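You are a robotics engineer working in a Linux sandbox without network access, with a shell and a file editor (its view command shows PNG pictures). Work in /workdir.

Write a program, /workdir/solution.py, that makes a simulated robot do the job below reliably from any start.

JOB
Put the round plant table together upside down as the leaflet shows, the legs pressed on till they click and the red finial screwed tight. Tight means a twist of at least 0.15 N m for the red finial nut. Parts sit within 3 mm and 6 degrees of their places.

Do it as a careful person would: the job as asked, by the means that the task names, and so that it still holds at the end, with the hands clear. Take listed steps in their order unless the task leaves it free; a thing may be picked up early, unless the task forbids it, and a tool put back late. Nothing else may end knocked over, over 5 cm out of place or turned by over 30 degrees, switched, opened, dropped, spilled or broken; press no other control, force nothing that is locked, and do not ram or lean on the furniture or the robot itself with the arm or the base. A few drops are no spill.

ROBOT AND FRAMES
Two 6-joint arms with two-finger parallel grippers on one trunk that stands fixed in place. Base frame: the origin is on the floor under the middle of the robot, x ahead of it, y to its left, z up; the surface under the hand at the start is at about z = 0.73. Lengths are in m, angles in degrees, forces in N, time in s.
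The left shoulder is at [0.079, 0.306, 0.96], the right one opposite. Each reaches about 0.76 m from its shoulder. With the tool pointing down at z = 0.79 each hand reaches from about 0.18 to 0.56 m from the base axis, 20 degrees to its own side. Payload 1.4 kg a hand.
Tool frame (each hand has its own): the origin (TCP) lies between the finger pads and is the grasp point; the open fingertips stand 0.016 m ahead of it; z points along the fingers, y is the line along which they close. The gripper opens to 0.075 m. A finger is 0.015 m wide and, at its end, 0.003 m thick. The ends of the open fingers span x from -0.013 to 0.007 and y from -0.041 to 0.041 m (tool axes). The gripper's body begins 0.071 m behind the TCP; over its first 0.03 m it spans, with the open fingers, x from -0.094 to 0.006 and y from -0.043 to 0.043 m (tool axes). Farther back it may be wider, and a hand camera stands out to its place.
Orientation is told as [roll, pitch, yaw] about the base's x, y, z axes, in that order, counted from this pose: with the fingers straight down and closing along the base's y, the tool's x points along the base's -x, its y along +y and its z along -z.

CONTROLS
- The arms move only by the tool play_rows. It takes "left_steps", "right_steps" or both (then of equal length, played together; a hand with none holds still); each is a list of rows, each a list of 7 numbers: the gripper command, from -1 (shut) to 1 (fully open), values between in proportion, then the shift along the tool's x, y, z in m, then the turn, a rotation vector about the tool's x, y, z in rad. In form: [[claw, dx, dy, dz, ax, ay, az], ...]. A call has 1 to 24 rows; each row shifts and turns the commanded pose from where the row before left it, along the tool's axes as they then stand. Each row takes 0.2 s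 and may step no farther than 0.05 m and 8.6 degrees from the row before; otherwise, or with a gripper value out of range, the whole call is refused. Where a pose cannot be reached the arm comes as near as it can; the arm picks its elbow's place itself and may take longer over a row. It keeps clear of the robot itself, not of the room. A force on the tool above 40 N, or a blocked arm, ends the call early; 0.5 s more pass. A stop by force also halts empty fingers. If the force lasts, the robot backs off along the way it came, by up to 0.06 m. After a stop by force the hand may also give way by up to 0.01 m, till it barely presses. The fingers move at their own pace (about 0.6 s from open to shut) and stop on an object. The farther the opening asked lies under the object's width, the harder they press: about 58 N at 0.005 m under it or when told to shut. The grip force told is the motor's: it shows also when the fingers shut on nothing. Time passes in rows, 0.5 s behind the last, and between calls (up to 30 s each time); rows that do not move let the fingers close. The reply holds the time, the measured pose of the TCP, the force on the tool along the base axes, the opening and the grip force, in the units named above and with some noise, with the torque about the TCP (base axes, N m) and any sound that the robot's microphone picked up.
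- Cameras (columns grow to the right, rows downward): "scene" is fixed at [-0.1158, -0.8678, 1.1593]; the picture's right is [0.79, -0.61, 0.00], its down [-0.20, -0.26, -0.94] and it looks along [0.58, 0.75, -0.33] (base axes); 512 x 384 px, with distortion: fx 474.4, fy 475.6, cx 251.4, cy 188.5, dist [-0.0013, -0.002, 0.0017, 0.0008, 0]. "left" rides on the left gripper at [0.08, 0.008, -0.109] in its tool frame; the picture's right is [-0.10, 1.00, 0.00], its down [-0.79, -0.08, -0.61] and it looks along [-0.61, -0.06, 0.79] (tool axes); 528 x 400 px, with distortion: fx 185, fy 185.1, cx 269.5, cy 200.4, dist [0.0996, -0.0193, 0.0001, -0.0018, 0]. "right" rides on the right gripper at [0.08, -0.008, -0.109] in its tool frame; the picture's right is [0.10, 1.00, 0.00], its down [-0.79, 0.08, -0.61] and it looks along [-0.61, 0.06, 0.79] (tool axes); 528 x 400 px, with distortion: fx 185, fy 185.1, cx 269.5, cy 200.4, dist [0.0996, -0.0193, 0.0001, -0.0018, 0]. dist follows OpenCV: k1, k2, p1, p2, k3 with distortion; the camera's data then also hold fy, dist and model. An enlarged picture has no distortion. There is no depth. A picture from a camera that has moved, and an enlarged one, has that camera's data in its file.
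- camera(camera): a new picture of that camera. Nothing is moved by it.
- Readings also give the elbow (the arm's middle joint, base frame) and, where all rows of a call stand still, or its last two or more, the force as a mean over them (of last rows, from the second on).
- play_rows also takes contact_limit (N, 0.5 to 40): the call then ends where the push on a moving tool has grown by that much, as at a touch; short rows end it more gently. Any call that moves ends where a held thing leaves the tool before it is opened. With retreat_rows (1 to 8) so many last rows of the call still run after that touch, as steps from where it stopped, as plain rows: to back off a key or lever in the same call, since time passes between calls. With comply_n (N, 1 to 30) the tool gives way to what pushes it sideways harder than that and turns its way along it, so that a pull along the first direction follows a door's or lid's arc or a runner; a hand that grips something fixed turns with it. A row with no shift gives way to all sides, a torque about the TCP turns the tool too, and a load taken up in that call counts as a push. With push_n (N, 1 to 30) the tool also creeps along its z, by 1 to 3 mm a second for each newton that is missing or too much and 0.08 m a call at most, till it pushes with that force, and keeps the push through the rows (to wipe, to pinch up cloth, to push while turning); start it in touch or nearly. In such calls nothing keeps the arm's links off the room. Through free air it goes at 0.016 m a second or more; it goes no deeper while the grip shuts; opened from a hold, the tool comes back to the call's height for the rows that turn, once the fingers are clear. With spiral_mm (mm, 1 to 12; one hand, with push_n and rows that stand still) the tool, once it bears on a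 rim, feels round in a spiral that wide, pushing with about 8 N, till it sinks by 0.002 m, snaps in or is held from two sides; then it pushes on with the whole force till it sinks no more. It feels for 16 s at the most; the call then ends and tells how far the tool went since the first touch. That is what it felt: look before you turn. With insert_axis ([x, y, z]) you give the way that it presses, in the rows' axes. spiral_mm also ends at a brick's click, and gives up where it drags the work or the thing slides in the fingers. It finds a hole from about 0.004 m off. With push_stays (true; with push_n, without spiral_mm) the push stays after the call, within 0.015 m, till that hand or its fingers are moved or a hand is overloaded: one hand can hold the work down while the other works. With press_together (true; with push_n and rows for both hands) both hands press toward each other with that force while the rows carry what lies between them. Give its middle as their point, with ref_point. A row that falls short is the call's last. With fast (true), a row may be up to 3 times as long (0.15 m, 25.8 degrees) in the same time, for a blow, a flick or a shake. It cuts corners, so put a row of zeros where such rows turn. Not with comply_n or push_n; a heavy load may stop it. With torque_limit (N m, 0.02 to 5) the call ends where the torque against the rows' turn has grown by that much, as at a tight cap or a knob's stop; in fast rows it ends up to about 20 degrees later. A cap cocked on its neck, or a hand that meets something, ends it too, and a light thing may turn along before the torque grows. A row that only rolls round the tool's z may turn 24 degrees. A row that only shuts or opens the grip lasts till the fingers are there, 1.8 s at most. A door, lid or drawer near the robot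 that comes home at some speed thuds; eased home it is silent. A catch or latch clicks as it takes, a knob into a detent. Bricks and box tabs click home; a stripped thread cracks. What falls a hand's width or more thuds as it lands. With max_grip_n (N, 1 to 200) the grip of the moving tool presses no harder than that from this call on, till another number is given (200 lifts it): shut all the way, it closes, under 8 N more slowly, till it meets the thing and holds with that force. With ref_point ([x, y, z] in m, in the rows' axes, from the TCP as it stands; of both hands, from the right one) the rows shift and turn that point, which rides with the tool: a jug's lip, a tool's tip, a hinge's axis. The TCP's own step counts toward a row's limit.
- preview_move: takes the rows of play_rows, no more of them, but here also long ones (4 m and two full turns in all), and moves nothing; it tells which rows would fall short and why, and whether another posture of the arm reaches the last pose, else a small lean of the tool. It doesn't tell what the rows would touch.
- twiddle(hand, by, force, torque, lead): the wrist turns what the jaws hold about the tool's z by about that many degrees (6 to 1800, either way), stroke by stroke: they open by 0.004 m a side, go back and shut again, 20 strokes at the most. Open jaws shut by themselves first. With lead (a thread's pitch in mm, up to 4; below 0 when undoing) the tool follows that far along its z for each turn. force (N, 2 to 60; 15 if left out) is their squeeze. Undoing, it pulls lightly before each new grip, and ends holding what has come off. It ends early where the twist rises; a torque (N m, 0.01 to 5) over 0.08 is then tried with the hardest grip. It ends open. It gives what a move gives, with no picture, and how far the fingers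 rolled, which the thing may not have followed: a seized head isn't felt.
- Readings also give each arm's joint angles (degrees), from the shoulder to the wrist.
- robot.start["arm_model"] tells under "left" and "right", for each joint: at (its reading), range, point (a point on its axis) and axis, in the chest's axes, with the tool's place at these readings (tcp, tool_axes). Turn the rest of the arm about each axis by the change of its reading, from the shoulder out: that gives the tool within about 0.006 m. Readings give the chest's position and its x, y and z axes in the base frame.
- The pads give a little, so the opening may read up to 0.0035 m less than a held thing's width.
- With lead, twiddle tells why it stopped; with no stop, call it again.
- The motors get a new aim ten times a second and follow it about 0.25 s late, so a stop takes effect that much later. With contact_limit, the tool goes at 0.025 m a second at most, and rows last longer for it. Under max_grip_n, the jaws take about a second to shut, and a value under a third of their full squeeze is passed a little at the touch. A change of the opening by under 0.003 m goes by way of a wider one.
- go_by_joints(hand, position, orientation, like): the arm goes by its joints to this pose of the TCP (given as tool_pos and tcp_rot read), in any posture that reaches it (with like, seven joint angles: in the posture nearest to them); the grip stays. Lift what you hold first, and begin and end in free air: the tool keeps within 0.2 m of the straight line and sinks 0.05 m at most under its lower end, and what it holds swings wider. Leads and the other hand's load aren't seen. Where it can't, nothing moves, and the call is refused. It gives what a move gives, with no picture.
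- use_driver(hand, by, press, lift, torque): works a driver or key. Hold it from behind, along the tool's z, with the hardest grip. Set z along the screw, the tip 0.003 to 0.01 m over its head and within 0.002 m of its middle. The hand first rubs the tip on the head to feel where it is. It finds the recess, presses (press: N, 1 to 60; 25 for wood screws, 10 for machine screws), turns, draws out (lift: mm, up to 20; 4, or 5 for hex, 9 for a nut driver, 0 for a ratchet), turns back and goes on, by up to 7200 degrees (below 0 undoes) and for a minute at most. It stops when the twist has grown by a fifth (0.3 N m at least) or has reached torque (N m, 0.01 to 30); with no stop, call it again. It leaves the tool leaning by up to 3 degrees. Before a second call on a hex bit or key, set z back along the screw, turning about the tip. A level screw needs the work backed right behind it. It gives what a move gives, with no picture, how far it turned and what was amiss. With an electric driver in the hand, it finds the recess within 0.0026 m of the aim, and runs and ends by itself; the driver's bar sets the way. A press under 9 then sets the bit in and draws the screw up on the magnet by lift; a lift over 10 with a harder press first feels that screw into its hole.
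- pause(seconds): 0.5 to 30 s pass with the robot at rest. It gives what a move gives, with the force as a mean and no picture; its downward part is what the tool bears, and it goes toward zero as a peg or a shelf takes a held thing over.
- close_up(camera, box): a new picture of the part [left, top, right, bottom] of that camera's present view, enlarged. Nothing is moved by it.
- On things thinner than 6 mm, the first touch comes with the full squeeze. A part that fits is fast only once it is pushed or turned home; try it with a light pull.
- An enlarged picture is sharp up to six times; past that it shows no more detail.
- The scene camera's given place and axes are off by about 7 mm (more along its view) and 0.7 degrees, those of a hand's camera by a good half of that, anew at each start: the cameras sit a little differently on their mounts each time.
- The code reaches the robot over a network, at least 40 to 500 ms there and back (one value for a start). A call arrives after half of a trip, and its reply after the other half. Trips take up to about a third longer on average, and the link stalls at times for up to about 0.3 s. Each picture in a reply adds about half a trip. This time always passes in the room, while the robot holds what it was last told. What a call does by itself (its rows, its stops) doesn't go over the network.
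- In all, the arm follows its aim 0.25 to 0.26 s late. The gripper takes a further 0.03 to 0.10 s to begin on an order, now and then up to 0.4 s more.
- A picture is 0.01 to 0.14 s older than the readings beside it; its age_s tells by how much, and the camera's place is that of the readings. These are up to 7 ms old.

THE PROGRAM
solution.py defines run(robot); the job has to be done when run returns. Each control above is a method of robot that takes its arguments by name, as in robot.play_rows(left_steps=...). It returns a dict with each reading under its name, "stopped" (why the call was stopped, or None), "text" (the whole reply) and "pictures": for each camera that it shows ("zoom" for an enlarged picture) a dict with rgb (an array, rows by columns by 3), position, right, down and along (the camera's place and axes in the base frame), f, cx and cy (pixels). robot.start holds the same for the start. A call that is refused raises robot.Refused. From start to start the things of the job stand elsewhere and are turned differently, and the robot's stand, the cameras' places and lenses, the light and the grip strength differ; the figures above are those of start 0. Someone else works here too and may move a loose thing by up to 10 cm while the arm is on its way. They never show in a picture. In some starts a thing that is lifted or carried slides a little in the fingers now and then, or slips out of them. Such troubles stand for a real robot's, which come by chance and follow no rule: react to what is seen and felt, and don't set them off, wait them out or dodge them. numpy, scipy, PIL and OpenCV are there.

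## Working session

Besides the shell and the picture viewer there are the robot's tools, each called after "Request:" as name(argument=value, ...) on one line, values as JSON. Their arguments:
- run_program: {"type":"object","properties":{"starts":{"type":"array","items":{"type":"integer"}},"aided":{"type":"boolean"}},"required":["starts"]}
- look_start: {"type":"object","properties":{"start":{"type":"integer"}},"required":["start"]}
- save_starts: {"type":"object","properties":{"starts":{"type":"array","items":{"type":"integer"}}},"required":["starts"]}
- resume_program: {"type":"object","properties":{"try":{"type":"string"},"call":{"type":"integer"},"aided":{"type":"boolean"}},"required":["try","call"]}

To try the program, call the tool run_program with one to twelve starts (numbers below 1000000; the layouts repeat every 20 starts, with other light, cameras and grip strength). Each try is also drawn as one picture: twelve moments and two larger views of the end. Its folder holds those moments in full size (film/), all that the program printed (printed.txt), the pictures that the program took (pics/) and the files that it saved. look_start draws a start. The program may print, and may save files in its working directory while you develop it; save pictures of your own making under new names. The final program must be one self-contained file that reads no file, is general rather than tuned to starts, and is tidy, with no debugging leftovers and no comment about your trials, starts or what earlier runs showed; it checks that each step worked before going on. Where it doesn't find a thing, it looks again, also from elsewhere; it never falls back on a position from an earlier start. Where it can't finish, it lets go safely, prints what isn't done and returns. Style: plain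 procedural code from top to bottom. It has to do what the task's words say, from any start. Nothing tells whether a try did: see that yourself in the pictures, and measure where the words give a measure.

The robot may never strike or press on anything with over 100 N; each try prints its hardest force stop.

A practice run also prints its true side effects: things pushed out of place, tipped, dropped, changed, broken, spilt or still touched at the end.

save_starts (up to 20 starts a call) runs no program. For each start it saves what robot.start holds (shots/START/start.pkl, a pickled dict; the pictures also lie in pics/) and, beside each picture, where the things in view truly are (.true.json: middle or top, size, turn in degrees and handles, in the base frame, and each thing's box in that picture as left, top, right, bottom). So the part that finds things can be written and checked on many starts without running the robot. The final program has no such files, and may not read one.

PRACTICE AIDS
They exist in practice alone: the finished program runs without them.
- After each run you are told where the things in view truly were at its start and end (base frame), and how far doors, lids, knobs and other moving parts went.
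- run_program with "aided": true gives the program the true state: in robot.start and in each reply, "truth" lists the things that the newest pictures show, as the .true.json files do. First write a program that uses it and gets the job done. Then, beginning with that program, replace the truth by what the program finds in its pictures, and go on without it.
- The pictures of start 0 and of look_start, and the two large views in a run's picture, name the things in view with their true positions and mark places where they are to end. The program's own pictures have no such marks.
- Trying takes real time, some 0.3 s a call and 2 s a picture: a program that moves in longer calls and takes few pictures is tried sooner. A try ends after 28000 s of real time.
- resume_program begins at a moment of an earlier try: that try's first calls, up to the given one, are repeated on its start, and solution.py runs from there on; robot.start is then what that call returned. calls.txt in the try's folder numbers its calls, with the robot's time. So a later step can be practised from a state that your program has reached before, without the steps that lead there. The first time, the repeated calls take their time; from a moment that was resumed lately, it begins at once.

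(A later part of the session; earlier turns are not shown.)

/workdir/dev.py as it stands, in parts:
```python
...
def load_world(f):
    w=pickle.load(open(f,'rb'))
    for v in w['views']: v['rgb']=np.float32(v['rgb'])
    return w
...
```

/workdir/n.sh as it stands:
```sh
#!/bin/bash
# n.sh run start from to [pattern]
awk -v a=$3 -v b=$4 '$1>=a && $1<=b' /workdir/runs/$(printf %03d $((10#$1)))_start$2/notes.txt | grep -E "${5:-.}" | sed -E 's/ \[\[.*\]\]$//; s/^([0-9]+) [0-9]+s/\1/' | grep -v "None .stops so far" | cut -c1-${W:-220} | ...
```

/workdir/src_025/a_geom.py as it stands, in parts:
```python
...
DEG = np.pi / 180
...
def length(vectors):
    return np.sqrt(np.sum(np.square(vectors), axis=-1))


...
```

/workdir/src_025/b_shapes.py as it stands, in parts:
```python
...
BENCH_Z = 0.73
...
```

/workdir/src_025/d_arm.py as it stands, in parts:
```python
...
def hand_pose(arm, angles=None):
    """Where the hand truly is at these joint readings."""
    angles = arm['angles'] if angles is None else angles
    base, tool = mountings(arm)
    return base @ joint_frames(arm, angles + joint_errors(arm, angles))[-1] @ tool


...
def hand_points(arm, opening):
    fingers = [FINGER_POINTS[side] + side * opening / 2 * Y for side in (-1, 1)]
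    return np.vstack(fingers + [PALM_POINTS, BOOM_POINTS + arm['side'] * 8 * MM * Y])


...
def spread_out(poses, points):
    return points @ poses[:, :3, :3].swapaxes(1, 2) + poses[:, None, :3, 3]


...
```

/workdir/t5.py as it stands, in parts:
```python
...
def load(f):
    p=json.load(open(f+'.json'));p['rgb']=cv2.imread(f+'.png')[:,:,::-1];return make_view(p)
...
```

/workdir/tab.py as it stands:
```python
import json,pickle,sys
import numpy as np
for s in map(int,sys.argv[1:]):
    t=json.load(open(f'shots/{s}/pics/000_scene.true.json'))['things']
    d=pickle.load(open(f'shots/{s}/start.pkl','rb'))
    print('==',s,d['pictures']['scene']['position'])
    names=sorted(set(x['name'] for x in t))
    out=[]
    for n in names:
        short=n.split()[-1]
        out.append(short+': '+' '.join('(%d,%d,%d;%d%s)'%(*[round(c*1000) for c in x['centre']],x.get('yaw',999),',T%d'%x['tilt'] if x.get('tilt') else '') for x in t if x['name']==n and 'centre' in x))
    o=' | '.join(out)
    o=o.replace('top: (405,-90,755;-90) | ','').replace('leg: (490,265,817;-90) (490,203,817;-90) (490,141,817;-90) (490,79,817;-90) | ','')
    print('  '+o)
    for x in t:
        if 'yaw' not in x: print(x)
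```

```bash
cd /workdir && W=190 H=40 ./n.sh 026 105 690 750 '=====|plan|examine|closed|grip|SETBACK|forget|TEXT|press'; echo; W=150 H=40 ./n.sh 026 112 520 730 '=====|plan|closed|SETBACK|forget|TEXT'; echo; W=150 H=40 ./n.sh 026 97 100 250 'SETBACK'
```

```text
691 examine foot <449.3 149.7 740.6 yaw 0.0 tilt 0.2> -> foot <438.0 149.6 739.0 yaw 0.0 tilt 0.2> True 0.924 68.4 0.844 0 1 0 [1.24 0.529]
691 plan foot 2.76 4
694 examine foot <438.0 149.6 739.0 yaw 0.0 tilt 0.2> -> foot <438.0 149.4 739.0 yaw 0.1 tilt 0.2> True 0.925 67.5 0.613 0 1 0 [1.18 0.443]
699 closed 26.6 56.6 [-0.4 -0.1 0.9|-1.21 -1.73 -0.89]
701 grip [-0.4 0.1 -0.1|-0.82 -0.94 0.61] 0.922 [1.08] 47.9 26.6
701 grip purchase 106 False
701 plan foot 1.31 1
706 grip [0.0 0.0 0.1|0.04 0.11 -0.03] 0.88 [0.956] 47.5 26.6
708 press 3 (-0.0 -0.0 -1.0) [(-0.4 -0.2 0.2)] (7.1 5.3 1.3)
709 press 0 (-0.0 -0.0 -5.0) [(-0.3 -0.1 -2.1)] (1.1 1.1 7.2)
711 grip [0.1 0.1 -0.1|0.06 -0.02 -0.05] 0.774 [0.838 0.845 0.843 0.843 0.829 0.843 0.503 0.624 0.479 0.467 0.58 0.47 0.557 0.476 0.572 0.472 0.546 0.434] 43.4 26.6
715 ===== foot <528.4 116.6 740.1 yaw -0.0 tilt 0.2>
715 plan foot 2.56 2
718 examine foot <528.4 116.6 740.1 yaw -0.0 tilt 0.2> -> foot <528.1 114.8 739.4 yaw 0.0 tilt 0.2> True 0.924 69.3 0.792 0 1 0 [1.23 0.595]
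722 closed 26.6 56.9 [2.4 0.1 -0.1|0.63 -0.73 -0.87]
724 grip [-0.4 0.0 0.6|0.57 1.16 -0.45] 0.919 [1.11] 50.6 26.6
724 grip purchase 110 False
724 plan foot 1.35 1
729 grip [-0.1 0.0 0.1|0.27 -0.37 -0.21] 0.914 [0.956 0.95 0.95 0.95 0.95 0.95] 52.1 26.6
733 press 3 (-0.0 -0.0 -1.0) [(-0.4 -0.3 1.1)] (0.0 0.1 3.4)
734 press 0 (-0.0 -0.0 -5.0) [(-0.3 -0.3 0.0)] (-2.1 -1.5 9.5)
736 grip [0.1 -0.0 -0.0|-0.30 0.06 0.12] 0.862 [0.924 0.918 0.919 0.937 0.937 0.94] 37.9 26.6
740 ===== foot <673.7 19.1 731.2 yaw -0.1 tilt 0.3>
740 plan foot 4.33 35
743 forget foot <673.7 19.1 731.2 yaw -0.1 tilt 0.3> True
743 SETBACK the foot is not seen where it was
747 examine foot <704.9 -62.3 729.4 yaw 0.2 tilt 0.3> -> foot <705.3 -62.4 729.8 yaw 0.4 tilt 0.3> True 0.91 61 0.665 0 1 0 [1.18 1]
747 ===== foot <705.3 -62.4 729.8 yaw 0.4 tilt 0.3>
747 SETBACK no grip leads the foot to its place
747 ===== foot <705.3 -62.4 729.8 yaw 0.4 tilt 0.3>
747 SETBACK no grip leads the foot to its place
747 ===== foot <705.3 -62.4 729.8 yaw 0.4 tilt 0.3>
747 SETBACK no grip leads the foot to its place
747 ===== foot <705.3 -62.4 729.8 yaw 0.4 tilt 0.3>
747 SETBACK no grip leads the foot to its place
747 ===== foot <705.3 -62.4 729.8 yaw 0.4 tilt 0.3>
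747 SETBACK no grip leads the foot to its place
747 ===== foot <705.3 -62.4 729.8 yaw 0.4 tilt 0.3>
747 SETBACK no grip leads the foot to its place

621 SETBACK the foot does not go on
621 ===== foot <424.6 324.8 732.4 yaw -0.1 tilt 13.3>
630 SETBACK no grip leads the foot to its place
630 ===== foot <485.8 247.5 744.7 yaw 0.1 tilt 0.9>
630 plan foot 3.08 14
641 SETBACK the fingers do not get down to the foot
641 ===== foot <669.7 185.2 732.6 yaw 0.4 tilt 0.7>
641 plan foot 3.08 13
648 closed 26.9 58 [-0.6 1.5 -0.5|0.13 0.15 0.24]
650 plan foot 1.47 1
672 ===== foot <485.1 248.0 738.8 yaw 0.1 tilt 0.4>
672 plan foot 2.84 4
679 closed 26.8 57.7 [-0.1 1.1 -0.2|0.34 -0.06 0.19]
681 plan foot 1.33 1
696 ===== foot <532.3 97.3 741.9 yaw -110.3 tilt 0.9>
696 plan foot 2.25 2
706 closed 26.6 58 [0.3 0.8 2.8|-0.13 -0.01 -0.02]
708 plan foot 1.12 1

138 SETBACK the fingers do not get down to the leg
```

```bash
cd /workdir && W=190 H=50 ./n.sh 026 117 120 200 '=====|plan|examine|closed|grip|SETBACK|forget|TEXT|press'; grep -c . runs/026_start112/notes.txt;  W=190 H=70 ./n.sh 026 112 420 632 '=====|plan|examine|closed|grip|SETBACK|forget|TEXT|final'
```

```text
122 closed 12.3 50.8 [-1.1 0.2 -0.9|0.09 0.05 -0.00]
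124 grip [0.1 0.1 -0.7|-0.31 0.41 -0.11] 0.899 [0.971] 80.9 12.3
124 grip purchase 148 False
124 plan rail 1 1
128 grip [0.0 -0.1 -0.1|0.81 0.03 0.04] 0.897 [0.976] 87.9 12.3
132 press 4 (-0.0 -0.0 -1.0) [(-0.2 0.7 4.3) (-0.3 0.6 4.2)] (-1.0 -0.5 1.7)
133 press 0 (-0.0 -0.0 -5.0) [(-0.1 -0.5 -1.4) (-0.1 -0.5 -1.4)] (-0.7 0.9 7.3)
135 grip [-0.1 0.1 0.2|-0.81 -0.11 -0.07] 0.886 [0.952] 86.8 12.3
139 ===== rail <571.8 104.6 727.5 yaw 152.5 tilt 0.6>
139 plan rail 2.13 2
142 examine rail <571.8 104.6 727.5 yaw 152.5 tilt 0.6> -> rail <570.0 107.7 728.5 yaw 152.2 tilt 0.6> True 0.923 149 0.912 0 1 0 [1.24 0.571]
150 closed 12.1 51.3 [1.8 -0.5 1.9|-0.46 -0.36 -0.40]
152 grip [0.8 0.2 -2.1|1.33 1.58 -0.17] 0.882 [0.937] 125 12.3
152 grip purchase 148 False
152 plan rail 1.07 1
156 grip [0.2 0.0 -1.0|0.25 1.05 0.00] 0.878 [0.926 0.925] 124 12.1
163 press 4 (-0.0 -0.0 -1.0) [(-0.6 -1.0 4.3) (-0.5 -1.0 4.3)] (0.9 0.0 1.0)
164 press 0 (-0.0 -0.0 -5.0) [(-0.5 -1.6 1.7) (-0.5 -1.6 2.0)] (-0.1 0.7 9.4)
165 press 0 (-0.0 0.0 -7.0) [(-0.6 -1.6 1.2) (-0.7 -1.6 1.6)] (-0.8 0.7 9.3)
166 press 0 (-0.0 0.0 -10.0) [(-0.6 -1.6 0.1) (-0.7 -1.6 0.5)] (0.8 1.3 13.2)
168 grip [-0.9 -0.2 2.5|-1.88 -0.75 0.01] 0.901 [0.915 0.894 0.968] 90.1 12.1
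172 ===== leg <527.2 557.0 739.7 yaw -12.0 tilt 0.3>
172 plan leg 2.18 2
175 examine leg <527.2 557.0 739.7 yaw -12.0 tilt 0.3> -> leg <526.7 556.5 739.9 yaw -12.0 tilt 0.1> True 0.866 124 0.683 0 1 0 [1.13 1.13 1.13 1.13 1.12 0.68 0.699 0.27 0.269 -0.0634 -0.045
178 closed 22.7 51.3 [-0.6 -1.3 -1.3|-0.05 0.50 0.12]
180 grip [-0.5 -0.1 0.8|0.25 -0.04 -0.09] 0.839 [1.01 1.01 1.01 0.623 1.01 0.517] 125 22.7
180 grip purchase 74.2 False
180 plan leg 1.12 1
181 forget leg <526.7 556.5 739.9 yaw -12.0 tilt 0.1> True
181 SETBACK the leg slipped out of the fingers
185 examine leg <492.4 514.4 752.7 yaw 32.0 tilt 91.3> -> leg <490.5 515.6 754.4 yaw 32.2 tilt 91.3> True 0.863 200 0.621 0.00461 1 1 [1.35 1.35 1.35 0.554 0.548 0.199 0.274 0.26 -0.00887 0.
185 ===== leg <490.5 515.6 754.4 yaw 32.2 tilt 91.3>
185 SETBACK no grip leads the leg to its place
185 ===== leg <540.6 617.4 739.9 yaw -12.0 tilt 0.3>
185 plan leg 2.32 2
188 examine leg <540.6 617.4 739.9 yaw -12.0 tilt 0.3> -> leg <539.7 617.3 739.7 yaw -12.0 tilt 0.3> True 0.866 121 0.64 0 1 0 [1.12 1.12 1.12 1.09 1.09 0.489 0.495 -0.0162 -0.00549 0.0794 0
196 closed 22.7 51 [-0.5 -0.5 -0.5|-0.42 -0.11 0.70]
198 grip [1.8 -0.2 2.0|0.02 -0.40 0.00] 0.846 [1.01 1.01 1 1.01 0.666 0.512] 124 22.4
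198 grip purchase 90 False
198 plan leg 1.21 1
849
457 TEXT play_rows stopped in row 12 (right hand): the torque grew by the amount asked; the commanded pose is now the measured one [stopped in row 12 (right hand): the torque grew by the amo
466 final tight [0.205 0.199 0.306] 2.19e+03 (-0.2 -0.0 0.1) 0.917
466 ===== foot <416.2 230.2 741.1 yaw 0.1 tilt 0.9>
466 plan foot 2.56 2
469 examine foot <416.2 230.2 741.1 yaw 0.1 tilt 0.9> -> foot <416.7 229.9 738.5 yaw 0.5 tilt 0.4> True 0.925 58.3 0.721 0 1 0 [1.21 0.525]
476 closed 26.6 57.9 [-1.0 1.7 0.8|0.73 -0.45 -0.04]
478 grip [-0.3 0.1 -0.1|-0.33 0.38 0.25] 0.892 [1.11] 50 26.6
478 grip purchase 104 False
478 plan foot 1.34 1
482 grip [-0.1 -0.2 0.4|0.88 0.54 -0.85] 0.806 [0.813 0.546 0.819 0.515 0.544 0.608] 44.3 26.6
490 grip [0.1 0.3 0.0|-1.01 0.48 0.81] 0.676 [0.698 0.611 0.609 0.651 0.605 0.595 0.51 0.564 0.478 0.328 0.455 0.382 0.506 0.351 0.278 0.403 0.256 0.416] 27.7 26.6
490 final foot [(0.5 -0.2 -0.6)]
494 ===== foot <426.0 322.8 739.1 yaw -0.1 tilt 19.2>
494 plan foot 2.9 14
498 examine foot <426.0 322.8 739.1 yaw -0.1 tilt 19.2> -> foot <424.6 324.8 732.4 yaw -0.6 tilt 13.3> True 0.923 57.2 0.84 0 0.976 0 [1.21 0.844]
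504 closed 26.6 57.6 [-1.3 1.2 1.9|0.08 0.40 0.46]
506 grip [-2.1 -0.2 1.7|-1.88 -5.70 2.37] 0.91 [0.85 0.858 1] 40.9 26.6
506 grip purchase 108 False
506 plan foot 1.69 1
510 grip [-0.1 0.0 -0.2|0.13 -1.19 -0.12] 0.891 [0.95] 43.7 26.6
516 grip [0.1 -0.0 -0.1|-0.01 -0.17 0.01] 0.769 [0.825 0.686 0.701 0.82 0.689 0.818 0.426 0.514 0.588 0.372 0.435 0.296 0.371 0.363 0.433 0.565 0.514 0.52] 36.9 26.6
516 final foot [(1.5 0.1 3.0)]
521 grip [0.1 0.0 -0.1|0.14 0.22 -0.14] 0.796 [0.851 0.66 0.649 0.842 0.644 0.836 0.424 0.583 0.542 0.384 0.478 0.438 0.394 0.424 0.396 0.608 0.599 0.601] 38.2 26.6
521 final foot [(1.0 0.1 3.0)]
523 grip [-0.0 -0.0 -0.0|-0.09 -0.08 0.09] 0.881 [0.949] 42.3 26.6
530 grip [0.1 0.0 -0.0|0.07 -0.16 -0.07] 0.831 [0.887 0.68 0.677 0.879 0.654 0.877] 39.9 26.6
530 final foot [(0.8 0.5 3.3)]
534 grip [0.0 -0.0 -0.1|0.08 0.12 -0.08] 0.733 [0.791 0.677 0.716 0.758 0.689 0.756] 35.9 26.6
534 final foot [(0.6 0.5 3.0)]
536 grip [-0.1 0.0 -0.0|-0.00 0.25 -0.00] 0.883 [0.949] 42.4 26.6
549 grip [0.0 -0.0 -0.0|0.10 -0.06 -0.11] 0.804 [0.865 0.647 0.667 0.859 0.628 0.861] 39.4 26.6
549 final foot [(0.3 0.4 3.0)]
552 grip [0.4 0.1 -0.4|0.20 -0.27 0.08] 0.765 [0.802 0.783 0.758 0.796 0.705 0.806] 40.5 26.6
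552 final foot [(-0.6 0.8 3.0)]
554 grip [-0.1 -0.0 0.0|-0.08 0.58 0.08] 0.88 [0.933] 42.2 26.6
562 grip [0.1 -0.0 0.0|-0.02 -0.35 0.03] 0.754 [0.811 0.769 0.736 0.806 0.737 0.804] 36.2 26.6
562 final foot [(-0.9 0.5 3.2)]
566 grip [0.1 -0.0 -0.0|0.05 -0.20 -0.05] 0.736 [0.791 0.782 0.752 0.78 0.652 0.779 0.494 0.519 0.46 0.409 0.503 0.433 0.361 0.444 0.396 0.526 0.539 0.475] 36.1 26.6
566 final foot [(-0.7 0.5 3.2)]
568 grip [-0.1 0.0 0.0|0.05 0.48 -0.06] 0.9 [0.962] 44.1 26.6
577 grip [0.1 -0.0 0.0|0.01 -0.23 -0.01] 0.743 [0.803 0.8 0.749 0.803 0.661 0.748] 36.4 26.6
577 final foot [(-0.9 0.3 3.1)]
581 grip [-0.0 0.0 -0.0|0.04 0.06 -0.04] 0.758 [0.818 0.754 0.749 0.815 0.719 0.816 0.413 0.658 0.514 0.301 0.508 0.328 0.334 0.404 0.414 0.566 0.516 0.527] 36.4 26.6
581 final foot [(-0.8 0.4 3.2)]
584 grip [-0.1 -0.0 0.0|-0.09 0.15 0.10] 0.897 [0.963] 43 26.6
593 grip [-0.0 -0.0 0.1|0.10 -0.06 -0.11] 0.801 [0.86 0.853 0.855 0.855 0.857 0.711] 39.2 26.6
593 final foot [(-0.4 -0.0 4.5)]
598 grip [0.0 0.1 -0.0|0.08 -0.09 -0.09] 0.749 [0.804 0.741 0.725 0.783 0.737 0.788] 35.9 26.6
598 final foot [(-0.5 0.1 3.0)]
601 grip [-0.1 -0.1 0.0|-0.16 0.15 0.16] 0.899 [0.963] 44 26.6
607 grip [-0.0 0.0 0.1|0.14 -0.02 -0.15] 0.896 [0.959] 43.9 26.6
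617 grip [0.1 0.0 -0.0|0.06 -0.29 -0.06] 0.716 [0.767 0.756 0.755 0.751 0.726 0.758] 35.1 26.6
617 final foot [(-0.4 0.3 3.0)]
620 grip [0.1 0.0 -0.1|0.08 0.00 -0.08] 0.764 [0.821 0.811 0.808 0.804 0.817] 37.4 26.6
620 final foot [(-0.7 0.3 2.8)]
621 SETBACK the foot does not go on
621 ===== foot <424.6 324.8 732.4 yaw -0.1 tilt 13.3>
624 grip [-0.1 -0.1 -0.0|0.07 0.40 -0.08] 0.883 [1.02] 43.3 26.6
630 SETBACK no grip leads the foot to its place
630 ===== foot <485.8 247.5 744.7 yaw 0.1 tilt 0.9>
630 plan foot 3.08 14
```

```bash
cd /workdir && grep -l "slipped" runs/*/printed.txt | head -20; grep -h "slipped" runs/*/printed.txt | sort | uniq -c; ls -d runs/0{1[5-9],2[0-6]}_* | wc -l; grep -h "not seen where" runs/*/printed.txt | sort | uniq -c
```

```text
runs/013_start11/printed.txt
runs/017_start24/printed.txt
runs/022_start74/printed.txt
runs/023_start86/printed.txt
runs/026_start117/printed.txt
      1 Setback: the leg slipped out of the fingers
      1 Setback: the lower slipped out of the fingers
      1 Setback: the nut slipped out of the fingers
      2 Setback: the rail slipped out of the fingers
55
      5 Setback: the foot is not seen where it was
      3 Setback: the leg is not seen where it was
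      2 Setback: the lower is not seen where it was
      7 Setback: the rail is not seen where it was
```

```bash
cd /workdir && diff src_022/i_work.py src/i_work.py | grep -n -A3 -B3 "outside" | head -40; cat t38.py; cat t48.py; sed -n 1,200p src/b_shapes.py
```

```text
56----
57->     kind, spot = arm['held']['kind'], (world['top']['T'] @ place)[:3, 3]
58-198,199c246,248
59:<     outside = (kind == 'leg') * 0.08 * (seat - world['top']['T'][:3, 3]) * [1, 1, 0]
60:<     glide(world, arm, tool_over(world, arm, place, outside + (entry + 8 * MM) * Z))
61----
62:>     outside = (kind == 'leg') * 0.11 * (spot - world['top']['T'][:3, 3]) * [1, 1, 0]
63->     for above in (22, 8) if kind == 'leg' else (8,):
64:>         glide(world, arm, tool_over(world, arm, place, outside + (entry + above * MM) * Z))
65-203c252
66-<     motion = jacobian(joint_frames(arm, arm['angles']), seat + entry * Z)[:3] @ shoulder
67----
from t35 import *
ECHO[0]=True
for a in eval(sys.argv[1]):
    w,p=scene(*a);t=time.time();print(a,fmt(middle_of(p)))
    try: st=next_step(w,p,w['top']['T']@next_place(w,p));print('   area',purchase(p,st['tool'][None],np.array([st['width']])),'open',st['opening'],posture_for(st['arm'],st['tool'])/DEG,'%.0fs'%(time.time()-t))
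    except Setback as e: print('FAIL %.0fs'%(time.time()-t))
# why is there no plan for a held part?  RUN:START worldcall gripcall
from dev import *
import dev
ECHO[0]=True
f=folder(sys.argv[1]);w=load_world(f+'/world_%s.pkl'%sys.argv[2]);c=int(sys.argv[3])
k=[k for k in pickle.load(open(f+'/kept.pkl','rb')) if k['tag']=='grip' and k['call']==c][0];arm=w['arms'][k['view']['camera']]
part=min([p for p in loose_parts(w) if p['kind']==k['part']['kind']],key=lambda p:length(middle_of(p)-middle_of(k['part'])));part['ill held']=False
arm.update(held=part,grip=inverse(k['hand'])@k['best']['T'],opening=k['opening'],angles=posture_for(arm,k['hand']))
goal=w['top']['T']@next_place(w,part);B=without(scenery(w),part)
tools=goal@symmetries(part['kind'])@inverse(arm['grip'])
print('goal',fmt(goal),'strain',strain(arm,tools));print('rough',rough_costs(w,arm,dict(part,T=goal),tools,np.full(len(tools),arm['opening']),[]))
P=hand_points(arm,arm['opening']+0.009);print('gaps',distances(B,spread_out(tools,P)).min(1)/MM,'own',distances([dict(part,T=goal)],spread_out(tools[:1],P)).min(1)/MM,'lowest',apply(inverse(arm['grip']),P)[:,2].min()/MM)
d=distances([dict(part,T=goal)],spread_out(tools[:1],P))[0];print(P[d.argmin()]/MM)
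print(next_step(w,part,goal) is not None)
ok=np.isfinite(strain(arm,tools))
for back,up in ((0,0),(0,.006),(0,LIFT),(STAND_OFF,0),(.015,0),(.035,0)):
    Q=posture_for(arm,pose(up*Z)@tools[ok]@pose(-back*Z));print(back,up,room_in_joints(Q)/DEG,clearance(arm,np.nan_to_num(Q),P,B)/MM)
sp=free_spots(w,part,300);print(len(sp),'spots')
T=(np.array(sp)[:,None]@symmetries(part['kind'])).reshape(-1,4,4)@inverse(arm['grip']);s=strain(arm,T);print(np.isfinite(s).sum(),np.isfinite(crowding(arm,T[np.isfinite(s)][:200],arm['opening']+.009,[],B)).sum())


# ------------------------------------------------------------------------------------------ the kit and the hands

BENCH_Z = 0.73
BOARD_HEIGHT = 9 * MM
CORNERS = [(60, 60), (-60, 60), (-60, -60), (60, -60)]
RAIL_DOWELS = [at for a in (-28, 28) for b in (-60, 60) for at in ((a, b), (b, a))]
LEG_PEGS = [(85, y) for y in (169, 231, 293, 355)]
TENON_SPAN = 60 * np.sqrt(2)
STRETCHER_ARMS = [box('cherry', (side * 12.5, side * 99), (-12, 12), (0, 12)) for side in (-1, 1)] + [
    hole(5.2, (side * TENON_SPAN, 0), z) for side in (-1, 1) for z in (0, 12)]

SOLIDS = dict(
    board=[box('pine', (-149.8, 149.8), (-400, 400), (0, 8)), box('felt', (-149.8, 149.8), (-400, 400), (8, 9))]
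    + [box('pine', (121, 130.6), (-15.7, 15.7), (9, 17), yaw * DEG) for yaw in (45, 135, 225, 315)]
    + [box('pine', (x - 3.9, x + 3.9), (y - 19.9, y + 19.9), (9, 14))
       for x in (34.2, 56.2, 94.2, 116.2) for y in (-205, -330)]
    + [box('pine', (x - 11.8, x + 11.8), (y - 4.8, y + 4.8), (9, 16.8)) for x in (-100, -35) for y in (-210, -320)]
    + [lathe('dowel', [(4.4, 9), (4.4, 21)], at) for at in LEG_PEGS],
    top=[lathe('beech', [(113, 0), (120, 3), (120, 10), (113, 16)])]
    + [lathe('dowel', [(4.9, 16), (4.9, 30.3), (3.6, 32)], at) for at in CORNERS]
    + [lathe('dowel', [(2.9, 16), (2.9, 24.6), (1.9, 26)], at) for at in RAIL_DOWELS],
    rail=[box('walnut', (-45.5, 45.5), (-6.5, 6.5), (0, 30)), hole(3.5, (-28, 0), 0), hole(3.5, (28, 0), 0)],
    leg=[lathe('beech', [(13.4, 0), (13.5, 34), (10, 37), (10, 40), (13.4, 44), (13.5, 47), (10.5, 51), (13, 64),
                         (12.5, 80), (9, 121), (12, 126), (12, 135)]),
         lathe('beech', [(4.5, 135), (4.5, 154.2), (2.7, 156)]), hole(5.3, (0, 0), 0)],
    lower=STRETCHER_ARMS + [box('cherry', (-12.5, 12.5), (-12, 12), (0, 6)),
                            lathe('brass', [(2.9, 6), (2.9, 18), (2.1, 19)])],
    upper=STRETCHER_ARMS + [box('cherry', (-12.5, 12.5), (-12, 12), (6, 12)), hole(3.7, (0, 0), 6),
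                            hole(3.7, (0, 0), 12)],
    nut=[lathe('red', [(10.5, 0), (12.5, 2), (12.5, 12), (9, 16), (4, 18)]), hole(3.6, (0, 0), 0)],
    foot=[lathe('walnut', [(9.9, 0), (13.9, 4.4), (13.9, 14.4), (10.9, 19.5)]), hole(4.9, (0, 0), 0)])


LEAFLET = [hull('paper', [(x + back, y, z) for x, z in ((0, 0), (152, 263)) for back in (0, 3) for y in (-214, 214)])]
EASEL = [hull('paper', [(x, y, z) for x, z in ((0, 0), (152, 263), (165, 263), (165, 0)) for y in (-214, 214)])]
STAND = [box('hand', (-100, 162), (-430, 430), (782, 850))] + [
    lathe('hand', [(50, 850), (64, 930), (64, 1000)], (60, y)) for y in (-300, 300)]


def finger(side):
    """One finger, with its pad in the plane y = 0 of the tool, from slices of (z, back x, inner y, outer y)."""
    slices = [(15.5, -6.2, -0.2, 2.6), (-10.9, -28.6, 0.7, 7.5), (-40, -55, 2.6, 19.8), (-52, -92, 3.4, 24.8),
              (-68, -92, 3.4, 24.8)]
    return [hull('hand', [(x, side * y, z) for z, back, *ys in pair for x in (back, 6.5) for y in ys])
            for pair in zip(slices, slices[1:])]


def surface_points(solids, spacing):
    """Points all over the surface of these solids, corners and edges first."""
    points = []
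    for solid in solids:
        if 'planes' in solid:
            points += [solid['corners'], along_lines(solid['edges'], spacing / 2)[0]]
            steps = np.linspace(0, 1, 2 + int(4 * solid['reach'] / spacing))
            shares = np.array([(a, b, 1 - a - b) for a in steps for b in steps if a + b <= 1])
            points += list(shares @ solid['corners'][ConvexHull(solid['corners']).simplices])
        else:
            profile = np.column_stack([solid['radii'], solid['heights']])
            for radius, height in [*profile, *along_lines(np.stack([profile[:-1], profile[1:]], 1), spacing)[0]]:
                angles = np.linspace(0, 2 * np.pi, 4 + int(10 * radius / spacing), endpoint=False)
                points.append(solid['foot'] + ring(radius, height, angles))
    points, kept = np.vstack(points), []
    while len(points):
        kept.append(points[0].copy())
        points = points[length(points - points[0]) > 0.75 * spacing]
    return np.array(kept)


FINGERS = {side: finger(side) for side in (-1, 1)}
PALM = [box('hand', (-93, 6), (-42, 42), (-88, -62)), box('hand', (-92, -70), (-15, 15), (-108, -88)),
        lathe('hand', [(29, -198), (29, -88)], (-44, 0))]
CAMERA_BOOM = [lathe('hand', [(11, -139), (19, -125), (19, -119), (11, -105)], (85, 0)),
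               box('hand', (-15, 70), (-6, 6), (-128, -117))]
FINGER_POINTS = {side: np.vstack([solids[0]['corners'], surface_points(solids[:1], 6 * MM),
                                  surface_points(solids[1:], 13 * MM)]) for side, solids in FINGERS.items()}
PALM_POINTS = surface_points(PALM, 20 * MM)
BOOM_POINTS = surface_points(CAMERA_BOOM, 13 * MM)
POINTS = {kind: surface_points([s for s in solids if s['paint'] != PAINT['hole']], 8 * MM)
          for kind, solids in SOLIDS.items() if kind not in ('board', 'top')}
POINTS['top'] = ring(0.12, np.array([[0], [0.014]]), np.arange(0, 360, 10) * DEG).reshape(-1, 3)
SKINS = {kind: surface_points(SOLIDS[kind], 3.5 * MM) for kind in POINTS if kind != 'top'}
MIDDLES = {kind: (points[:, 2].max() / 2) * Z for kind, points in POINTS.items()}
KIT = dict(rail=4, leg=4, lower=1, upper=1, nut=1, foot=4)
MATERIALS = dict(rail='walnut', leg='beech', lower='cherry', upper='cherry', nut='red', foot='walnut')
SMALL = ('nut', 'foot')
ROUND = ('leg',) + SMALL
TWINS = dict(lower='upper', upper='lower')

# How a loose part may rest, as far as its rough outline tells: its axis that points up, and its height (mm).
STANCES = dict(rail=[(Z, 0), (Y, 0), (X, 0), (Z, 6), (Y, 6)], leg=[(Z, 0), (X, 0)], nut=[(Z, 0)], foot=[(Z, 0)],
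               lower=[(Z, 0), (Z, 7), (Y, 0)], upper=[(Z, 0), (Z, 7), (Y, 0)])


def make_body(kind, T, **more):
    return dict(kind=kind, solids=SOLIDS[kind], T=T, **more)


def middle_of(part):
    return apply(part['T'], MIDDLES[part['kind']])


def points_of(part):
    return apply(part['T'], POINTS[part['kind']])


def resting_pose(kind, up, yaw):
    """The pose of a part that rests on the plane z = 0 with its middle over the origin."""
    R = turn(yaw * Z) @ (turn(np.pi * X) if up[2] < 0 else swing(up, Z))
    return pose(-R @ MIDDLES[kind] - ((POINTS[kind] - MIDDLES[kind]) @ up).min() * Z, R)


def hand_bodies(T, opening):
    fingers = [dict(solids=FINGERS[side], T=T @ pose(side * opening / 2 * Y)) for side in (-1, 1)]
    return fingers + [dict(solids=PALM, T=T)]
```

```bash
cd /workdir && cat t35.py; cat dev.py | head -60; ls runs/026_start117/*.pkl runs/026_start105/world* | xargs -n1 basename | tr '\n' ' '
```

```text
from dev import *
W=pickle.load(open('W.pkl','rb'))
def scene(s,kind,at):
    w=W[s];w['unknown']=[];w['tried']=[];w['board']['solids']=SOLIDS['board'];w.setdefault('random',np.random.default_rng(0));w['parts']=true_bodies(truths(s),w)
    for p in w['parts']:
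        p['T'][2,3]+=ground_under(w,middle_of(p))[2]-points_of(p)[:,2].min() if p['kind'] not in TWINS else 0
    P=min([p for p in w['parts'] if p['kind']==kind],key=lambda p:length(middle_of(p)[:2]-at))
    for k in KIT:
        if k==kind: break
        for p in w['parts']:
            if p['kind']==k: pl=next_place(w,p);p.update(T=w['top']['T']@pl,place=pl)
    return w,P
if __name__=='__main__':
  for a in ((5,'rail',(.68,-.33)),(5,'foot',(.67,.02)),(17,'nut',(0,0))):
    w,p=scene(*a);T,op=touches_on(p);B=without(scenery(w),p);print(a,len(T),fmt(w['fixtures'][1]['T']))
    for arm in w['arms'].values():
        q=posture_for(arm,T);ok=room_in_joints(q)>0
        for t,qq in list(zip(T[ok],q[ok]))[:400]:
            g=[]
            for back, up in ((0, 0), (0, LIFT), (STAND_OFF, 0)):
                q2=posture_for(arm,pose(up*Z)@t@pose(-back*Z))[None]
                g+=[room_in_joints(q2)[0]/DEG,clearance(arm,q2,hand_points(arm,op),B)[0]/MM]
            if ok.sum()<20 or g[1]>0 and np.random.rand()<12/ok.sum()*3: print(' ',arm['name'],fmt(t),qq/DEG//1,np.round(g))
import glob,pickle,time,sys,json
import os
if os.path.exists("/workdir/v/m.png"): os.remove("/workdir/v/m.png")
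exec(compile(''.join(open(f).read() for f in sorted(glob.glob('/workdir/src/[a-y]_*.py'))),'/workdir/build.py','exec'))
open('/workdir/build.py','w').write(''.join(open(f).read() for f in sorted(glob.glob('/workdir/src/[a-y]_*.py'))))
np.set_printoptions(precision=2,suppress=True,linewidth=200)
KIND={'walnut apron rail':'rail','walnut bun foot':'foot','stretcher with the stud':'lower','stretcher with the middle hole':'upper','turned table leg':'leg','red finial nut':'nut','round plant table top':'top'}
def things(r):
    t=r['truth']; return t['things'] if isinstance(t,dict) else t
def true_board(tr):
    t=([t for t in tr if t['name'].endswith('table top')]+[dict(centre=[.405,-.09],yaw=-90)])[0]
    return pose([*t['centre'][:2],0.73],turn(Z*(t['yaw']+90)*DEG))
def tw(t): return np.r_[t[:3]/MM,t[3:]/DEG]
def overlay(view,bodies,others=[],sc=2,sp=3,gain=1):
    im=cv2.resize(np.clip(view['rgb'][:,:,::-1]*gain,0,255).astype(np.uint8),None,fx=sc,fy=sc,interpolation=cv2.INTER_CUBIC)
    e=visible_edges(view,bodies,others,sp)
    for p,o in zip(e['pixels'],e['outline']):
        p=np.round((p+0.5)*sc-0.5).astype(int); im[p[1],p[0]]=(0,255,0) if o else (255,0,255)
    return im
def save(ims,n=3,name='v/m.png'):
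    H=max(i.shape[0] for i in ims); W=max(i.shape[1] for i in ims)
    o=[cv2.copyMakeBorder(i,0,H-i.shape[0],0,W-i.shape[1],0) for i in ims]
    while len(o)%n: o.append(o[0]*0)
    cv2.imwrite('/workdir/'+name,np.vstack([np.hstack(o[i:i+n]) for i in range(0,len(o),n)]))
def tool(r,h):
    a=np.array(r[h+'_tcp_rot'])*DEG
    return pose(r[h+'_tool_pos'],turn(a[2]*Z)@turn(a[1]*Y)@turn(a[0]*X)@np.diag([-1.,1,-1]))
import types
def truths(s):
    out=[]
    for c in ('scene','left','right'):
        for t in json.load(open(f'/workdir/shots/{s}/pics/000_{c}.true.json'))['things']:
            if t['name'] in KIND and not any(o['centre']==t['centre'] for o in out): out.append(t)
    return out
def start_world(s):
    st=pickle.load(open(f'/workdir/shots/{s}/start.pkl','rb'))
    w=make_world(types.SimpleNamespace(start=st));get_bearings(w);return w
HALF=dict(rail=15,foot=9.8,nut=9,leg=78,lower=9.5,upper=6)
def true_bodies(tr,w=None):
    D=np.eye(4) if w is None else w['board']['T']@inverse(true_board(tr));out=[]
    for t in tr:
        k=KIND.get(t['name'],'top')
        if k=='top': continue
        tilt=t.get('tilt',0);R=turn(t['yaw']*DEG*Z)@turn((tilt if tilt>80 else 0)*DEG*X)
        out.append(make_body(k,D@pose(t['centre'],R)@pose(-HALF[k]*MM*Z),tilt=tilt))
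    return out
def mapim(w,v):
    m=material_maps(w,v);im=np.zeros(v['rgb'].shape)
    for n,c in dict(walnut=(0,255,0),red=(0,0,255),cherry=(255,0,255),beech=(255,200,100)).items(): im+=((m[n]+1)/2*(m[n]!=0))[...,None]*c
    im[m['red']==0]=60
    return im.clip(0,255).astype(np.uint8)
def load_world(f):
    w=pickle.load(open(f,'rb'))
    for v in w['views']: v['rgb']=np.float32(v['rgb'])
    return w
def compare(w,s):
    P=true_bodies(truths(s%20),w);out=[];used=[]
    for p in P:
        c=[q for q in w['parts'] if q['kind']==p['kind']]
        q=min(c,key=lambda q:length(middle_of(q)-middle_of(p)),default=None)
world_151.pkl world_177.pkl world_188.pkl world_239.pkl world_266.pkl world_294.pkl world_32.pkl world_345.pkl world_377.pkl world_411.pkl world_438.pkl world_504.pkl world_637.pkl world_688.pkl world_715.pkl world_740.pkl world_743.pkl world_747.pkl world_90.pkl kept.pkl log.pkl world_114.pkl world_139.pkl world_172.pkl world_181.pkl world_185.pkl world_216.pkl world_245.pkl world_26.pkl world_275.pkl world_88.pkl 
```

```bash
cd /workdir && export OMP_NUM_THREADS=1 && cat > t50.py <<'EOF'
# reach envelope of fingertips near the ground
from dev import *
w=load_world('runs/026_start105/world_747.pkl');arm=w['arms']['right']
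print(arm['errors'][0]/DEG, arm['base'])
st=pickle.load(open('shots/5/start.pkl','rb'));print(st['arm_model']['right']['range'])
arm['errors'][0]*=0;arm['errors'][3:]*=0
r=np.random.default_rng(0)
for op in (0.0,0.04,0.075):
  P=hand_points(arm,op);P=P[ConvexHull(P).vertices]
  for roll in (0,15,30,45,60,90,110):
    n=60000
    q=np.zeros((n,6));q[:,1]=r.uniform(60,114,n);q[:,2]=-60;q[:,3]=r.uniform(-20,70,n);q[:,4]=r.uniform(-30,30,n);q[:,5]=roll;q*=DEG
    T=hand_pose(arm,q);pts=spread_out(T,P);low=pts[...,2].min(1)-BENCH_Z
    tips=spread_out(T,np.array([(0,s*op/2,0.012) for s in (-1,1)]));R=length(tips[...,:2]-arm['base'][:2]);H=tips[...,2]-BENCH_Z
    out=[]
    for lo,hi in ((0.004,0.013),(0.018,0.026)):
        ok=(low[:,None]>0.002)&(H>lo)&(H<hi);RR=np.where(ok,R,0);i=RR.max(1).argmax();out.append('%.3f tilt %.0f q %s'%(RR.max(),np.arccos(-T[i,2,2])/DEG,(q[i]/DEG).round()))
    ok=(low>0.002)&(H<0.017).all(1);out.append('both %.3f'%np.where(ok,R.mean(1),0).max())
    print(op,roll,out)
EOF
python3 t50.py
```

```text
[ 0.43  0.12 -0.35 -0.97 -0.65 -1.6 ] [ 0.06 -0.3   0.96]
[[-148.0, 173.0], [-88.0, 118.0], [0.0, 0.0], [2.0, 175.0], [-88.0, 88.0], [2.0, 178.0], [-118.0, 118.0]]
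0.0 0 ['0.706 tilt 55 q [  0.  86. -60.   9. -13.   0.]', '0.722 tilt 59 q [  0.  86. -60.   5.   4.   0.]', 'both 0.711']
0.0 15 ['0.708 tilt 56 q [  0.  86. -60.   8.  12.  15.]', '0.722 tilt 58 q [  0.  86. -60.   5.  -3.  15.]', 'both 0.713']
0.0 30 ['0.718 tilt 56 q [  0.  86. -60.   6.  -5.  30.]', '0.730 tilt 62 q [  0.  88. -60.  -1.   7.  30.]', 'both 0.723']
0.0 45 ['0.727 tilt 59 q [  0.  88. -60.   2.  -0.  45.]', '0.741 tilt 66 q [  0.  90. -60.  -7.   4.  45.]', 'both 0.734']
0.0 60 ['0.741 tilt 66 q [  0.  92. -60.  -9.   5.  60.]', '0.754 tilt 69 q [  0.  92. -60. -12.  -8.  60.]', 'both 0.746']
0.0 90 ['0.753 tilt 67 q [  0.  94. -60. -11. -14.  90.]', '0.759 tilt 71 q [  0.  95. -60. -16. -14.  90.]', 'both 0.755']
0.0 110 ['0.747 tilt 61 q [  0.  92. -60.  -2. -22. 110.]', '0.754 tilt 65 q [  0.  93. -60.  -7. -24. 110.]', 'both 0.749']
0.04 0 ['0.709 tilt 54 q [  0.  85. -60.   9.  -3.   0.]', '0.722 tilt 59 q [  0.  85. -60.   5.  10.   0.]', 'both 0.712']
0.04 15 ['0.712 tilt 57 q [  0.  86. -60.   6.  11.  15.]', '0.726 tilt 62 q [  0.  86. -60.   2.  10.  15.]', 'both 0.708']
0.04 30 ['0.726 tilt 62 q [  0.  88. -60.  -0.   5.  30.]', '0.734 tilt 64 q [  0.  87. -60.  -3.  -4.  30.]', 'both 0.688']
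0.04 45 ['0.734 tilt 64 q [  0.  89. -60.  -5.  -5.  45.]', '0.747 tilt 72 q [  0.  91. -60. -14.   7.  45.]', 'both 0.634']
0.04 60 ['0.750 tilt 73 q [  0.  94. -60. -18.  -0.  60.]', '0.756 tilt 76 q [  0.  93. -60. -20. -11.  60.]', 'both 0.617']
0.04 90 ['0.756 tilt 74 q [  0.  95. -60. -20. -16.  90.]', '0.760 tilt 74 q [  0.  94. -60. -20. -13.  90.]', 'both 0.590']
0.04 110 ['0.748 tilt 65 q [  0.  92. -60.  -6. -24. 110.]', '0.758 tilt 72 q [  0.  94. -60. -16. -24. 110.]', 'both 0.627']
0.075 0 ['0.714 tilt 59 q [  0.  86. -60.   7. -24.   0.]', '0.729 tilt 60 q [  0.  86. -60.   3.  -9.   0.]', 'both 0.712']
0.075 15 ['0.717 tilt 62 q [  0.  87. -60.   3.  23.  15.]', '0.733 tilt 64 q [  0.  87. -60.  -2.   8.  15.]', 'both 0.702']
0.075 30 ['0.729 tilt 64 q [  0.  88. -60.  -3.   6.  30.]', '0.740 tilt 69 q [  0.  88. -60.  -8.  10.  30.]', 'both 0.677']
0.075 45 ['0.743 tilt 72 q [  0.  91. -60. -14.  10.  45.]', '0.749 tilt 74 q [  0.  91. -60. -16.   4.  45.]', 'both 0.621']
0.075 60 ['0.751 tilt 75 q [  0.  93. -60. -19.  -8.  60.]', '0.755 tilt 77 q [  0.  92. -60. -20.   1.  60.]', 'both 0.591']
0.075 90 ['0.754 tilt 74 q [  0.  94. -60. -20.  -4.  90.]', '0.759 tilt 75 q [  0.  93. -60. -19. -15.  90.]', 'both 0.565']
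0.075 110 ['0.746 tilt 65 q [  0.  90. -60.  -4. -21. 110.]', '0.757 tilt 71 q [  0.  92. -60. -13. -23. 110.]', 'both 0.605']
```

```bash
cd /workdir && for f in $(grep -l "not seen where" runs/0{1[5-9],2[0-6]}*/printed.txt); do d=$(dirname $f); echo "$d: $(grep -B2 -A12 'SETBACK the .* is not seen' $d/notes.txt | grep -E 'forget|SETBACK' | head -2 | cut -c1-70 | tr '\n' ' ') -> $(grep -A200 'SETBACK the .* is not seen' $d/notes.txt | grep -E 'examine' | head -1 | sed 's/.*->//' | cut -c1-40)"; done
```

```text
runs/020_start19: 279 467s SETBACK the rail is not seen where it was 283 480s forget rail <340.4 167.1 783.5 yaw -103.0 tilt 89.5> True  ->  rail <399.9 134.0 744.0 yaw 148.2 tilt 
runs/022_start61: 238 300s SETBACK the lower is not seen where it was 242 307s SETBACK the lower is not seen where it was  ->  upper <572.8 -275.3 729.5 yaw 94.2 tilt
runs/022_start62: 141 200s SETBACK the rail is not seen where it was 147 215s SETBACK the rail is not seen where it was  ->  rail <472.0 -355.7 784.3 yaw 27.8 tilt 
runs/022_start74: 239 376s SETBACK the rail is not seen where it was 246 390s SETBACK the rail is not seen where it was  ->  rail <568.2 27.6 735.7 yaw 77.3 tilt 90
runs/022_start76: 462 708s forget foot <437.9 262.4 739.9 yaw -0.0 tilt 0.5> True 462 708s SETBACK the foot is not seen where it was  ->  foot <399.1 215.7 739.4 yaw 0.9 tilt 0.
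runs/022_start79: 495 888s forget foot <433.0 135.5 739.8 yaw -0.0 tilt 0.4> True 495 888s SETBACK the foot is not seen where it was  ->  foot <386.5 75.8 739.8 yaw -0.1 tilt 0.
runs/023_start84: 220 276s SETBACK the leg is not seen where it was 226 287s SETBACK the leg is not seen where it was  ->  leg <498.9 85.9 741.2 yaw -3.0 tilt 3.5
runs/026_start105: 743 1405s forget foot <673.7 19.1 731.2 yaw -0.1 tilt 0.3> True 743 1405s SETBACK the foot is not seen where it was  ->  foot <705.3 -62.4 729.8 yaw 0.4 tilt 0.
```

```bash
cd /workdir && for d in runs/0{1[5-9],2[0-6]}_*; do [ -f $d/notes.txt ] && grep -A1 -E "forget .* True" $d/notes.txt | grep -v "^--" | cut -c1-75 | paste - - | sed "s|^|${d#runs/} |" | grep -v slipped | cut -c1-90; done | head -40; python3 tab.py $(seq 0 19) 2>/dev/null | head -30 | cut -c1-220
```

```text
020_start19 283 480s forget rail <340.4 167.1 783.5 yaw -103.0 tilt 89.5> True	283 480s SE
020_start19 313 533s forget foot <433.2 135.7 738.0 yaw 0.2 tilt 0.6> True	314 533s locate
022_start61 470 712s forget foot <588.8 261.5 751.6 yaw -0.5 tilt 178.0> True	470 712s SET
022_start62 686 1059s forget foot <372.6 111.6 741.6 yaw 131.7 tilt 0.6> True	686 1059s SE
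022_start75 225 321s forget nut <564.4 215.9 747.0 yaw -0.3 tilt 29.6> True	226 321s locat
022_start76 462 708s forget foot <437.9 262.4 739.9 yaw -0.0 tilt 0.5> True	462 708s SETBA
022_start79 495 888s forget foot <433.0 135.5 739.8 yaw -0.0 tilt 0.4> True	495 888s SETBA
023_start83 474 781s forget foot <313.5 77.4 739.1 yaw -0.1 tilt 0.5> True	475 781s locate
023_start84 233 295s forget leg <492.8 138.4 739.9 yaw 2.4 tilt 3.9> True	233 295s SETBACK
023_start89 595 838s forget foot <281.3 624.8 739.5 yaw 0.3 tilt 0.5> True	596 838s locate
024_start77 14 339s forget nut <644.2 761.5 731.2 yaw 0.1 tilt 1.1> True	15 339s locate le
024_start77 44 379s forget nut <625.7 745.2 739.1 yaw -0.6 tilt 0.2> True	45 379s locate l
024_start77 96 460s forget nut <625.5 746.0 738.7 yaw -0.1 tilt 0.2> True	97 460s locate l
024_start77 105 471s forget nut <625.2 745.0 739.5 yaw -0.1 tilt 0.2> True	106 471s locate
026_start105 743 1405s forget foot <673.7 19.1 731.2 yaw -0.1 tilt 0.3> True	743 1405s SET
== 0 [-0.1158 -0.8678  1.1593]
  nut: (259,264,748;-81) | hole: (305,-355,753;-90) | stud: (370,-355,756;-90) | rail: (580,-478,751;172,T8) (548,-317,754;30) (443,-358,754;175) (578,-417,751;21,T8) | foot: (243,-15,744;17,T28) (460,361,740;6) (423,180
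== 1 [ 0.0122 -0.9287  1.2067]
  nut: (330,271,748;28) | hole: (574,-276,736;94) | stud: (397,-401,752;-89,T20) | rail: (351,-310,754;-79) (416,-232,754;-179) (212,-330,745;-142) (548,-519,745;53) | foot: (310,120,749;-29) (593,262,740;-18,T180) (199,
== 2 [ 0.0557 -0.9745  1.0704]
  nut: (566,54,743;-174,T30) | hole: (306,-318,745;-179) | stud: (480,-263,752;-4,T19) | rail: (415,-531,736;-23,T90) (396,-407,754;90) (256,-187,754;95) (452,-354,754;125) | foot: (297,374,740;74) (572,289,740;46) (213,
== 3 [-0.0554 -0.914   1.0873]
  nut: (352,368,739;99) | hole: (353,-396,746;-124,T5) | stud: (206,-263,739;88) | rail: (579,-245,745;-90) (529,-516,736;16,T90) (576,-425,736;-93,T90) (363,-247,754;10) | foot: (564,217,744;25,T50) (536,161,749;0) (313
== 4 [ 0.0413 -0.9265  1.1069]
  nut: (233,-24,739;-3) | hole: (309,-341,753;86) | stud: (370,-355,756;-90) | rail: (548,-333,754;-92) (486,-247,754;-163) (220,-239,750;18,T7) (427,-481,754;114) | foot: (346,133,749;8) (582,175,740;161) (498,335,740;9
{'name': 'yellow cloth', 'centre': [0.56, 0.429, 0.746], 'corners': [[0.547, 0.339, 0.738], [0.655, 0.355, 0.746], [0.656, 0.505, 0.732], [0.483, 0.511, 0.739]], 'top_z': 0.789, 'own_corners': [[0.547, 0.525, 0.731], [0.
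== 5 [ 0.1743 -0.9577  1.0737]
  nut: (318,92,739;46,T180) | top: (505,-90,755;-90) | hole: (405,-355,753;-90) | stud: (470,-355,756;-90) | leg: (590,265,817;-90) (590,203,817;-90) (590,141,817;-90) (590,79,817;-90) | rail: (316,-319,736;-77,T90) (625
== 6 [-0.1226 -0.8599  1.0717]
  nut: (290,283,748;-97) | hole: (305,-355,753;-90) | stud: (370,-355,756;-90) | rail: (477,-279,754;99) (582,-457,751;12,T7) (580,-241,745;103) (482,-387,754;5) | foot: (577,82,740;-112) (543,256,749;15) (404,180,749;0)
== 7 [0.1133 1.1598 1.2787]
  nut: (277,620,748;-27) | top: (405,360,755;-90) | hole: (305,95,753;-90) | stud: (370,95,756;-90) | leg: (490,715,817;-90) (490,653,817;-90) (490,591,817;-90) (490,529,817;-90) | rail: (220,208,750;20,T7) (444,-47,753;
== 8 [ 0.068  -1.7757  1.1866]
  nut: (600,221,739;-141) | hole: (305,-355,753;-90) | stud: (370,-355,756;-90) | rail: (567,-496,752;123,T14) (339,-407,754;90) (574,-367,751;-11,T8) (551,-332,754;-180) | foot: (366,287,749;-121) (361,392,740;60) (259,
{'name': 'yellow cloth', 'centre': [0.56, 0.429, 0.746], 'corners': [[0.547, 0.339, 0.738], [0.655, 0.355, 0.746], [0.656, 0.505, 0.732], [0.483, 0.511, 0.739]], 'top_z': 0.789, 'own_corners': [[0.547, 0.525, 0.731], [0.
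== 9 [0.1919 1.515  1.093 ]
  nut: (216,580,739;-140) | top: (405,360,755;-90) | hole: (567,-8,746;-29,T6) | stud: (219,154,739;-90) | leg: (490,715,817;-90) (490,653,817;-90) (490,591,817;-90) (490,529,817;-90) | rail: (458,103,754;137) (546,155,7
== 10 [-0.0082 -1.2777  1.2997]
  nut: (226,0,739;-175) | hole: (305,-355,753;-90) | stud: (370,-355,756;-90) | rail: (424,-305,754;-80) (567,-505,751;-28,T13) (227,-332,750;-38,T8) (603,-375,745;84) | foot: (297,187,749;85) (578,242,740;-5) (579,111,7
== 11 [-0.0495 -0.9213  1.2181]
  nut: (584,-40,739;179) | hole: (305,-355,753;-90) | stud: (370,-355,756;-90) | rail: (211,-339,745;-98) (485,-448,754;87) (552,-328,754;175) (573,-466,751;175,T8) | foot: (394,224,749;-53) (475,336,740;177) (580,7,740;
== 12 [ 0.3627 -0.9211  1.1668]
  nut: (486,365,739;-147) | top: (505,-90,755;-90) | hole: (397,-381,753;85) | stud: (384,-244,748;177) | leg: (590,265,817;-90) (590,203,817;-90) (590,141,817;-90) (590,79,817;-90) | rail: (490,-320,754;-114) (337,-359,
== 13 [ 0.0182 -0.8848  1.2744]
  board: (405,-90,740;-90) | hole: (315,-341,753;-95) | stud: (390,-376,753;-76,T3) | rail: (580,-214,745;81) (588,-427,750;-19,T7) (450,-295,754;-90) (214,-343,750;27,T6) | foot: (548,161,749;-36) (572,107,740;104) (275
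```

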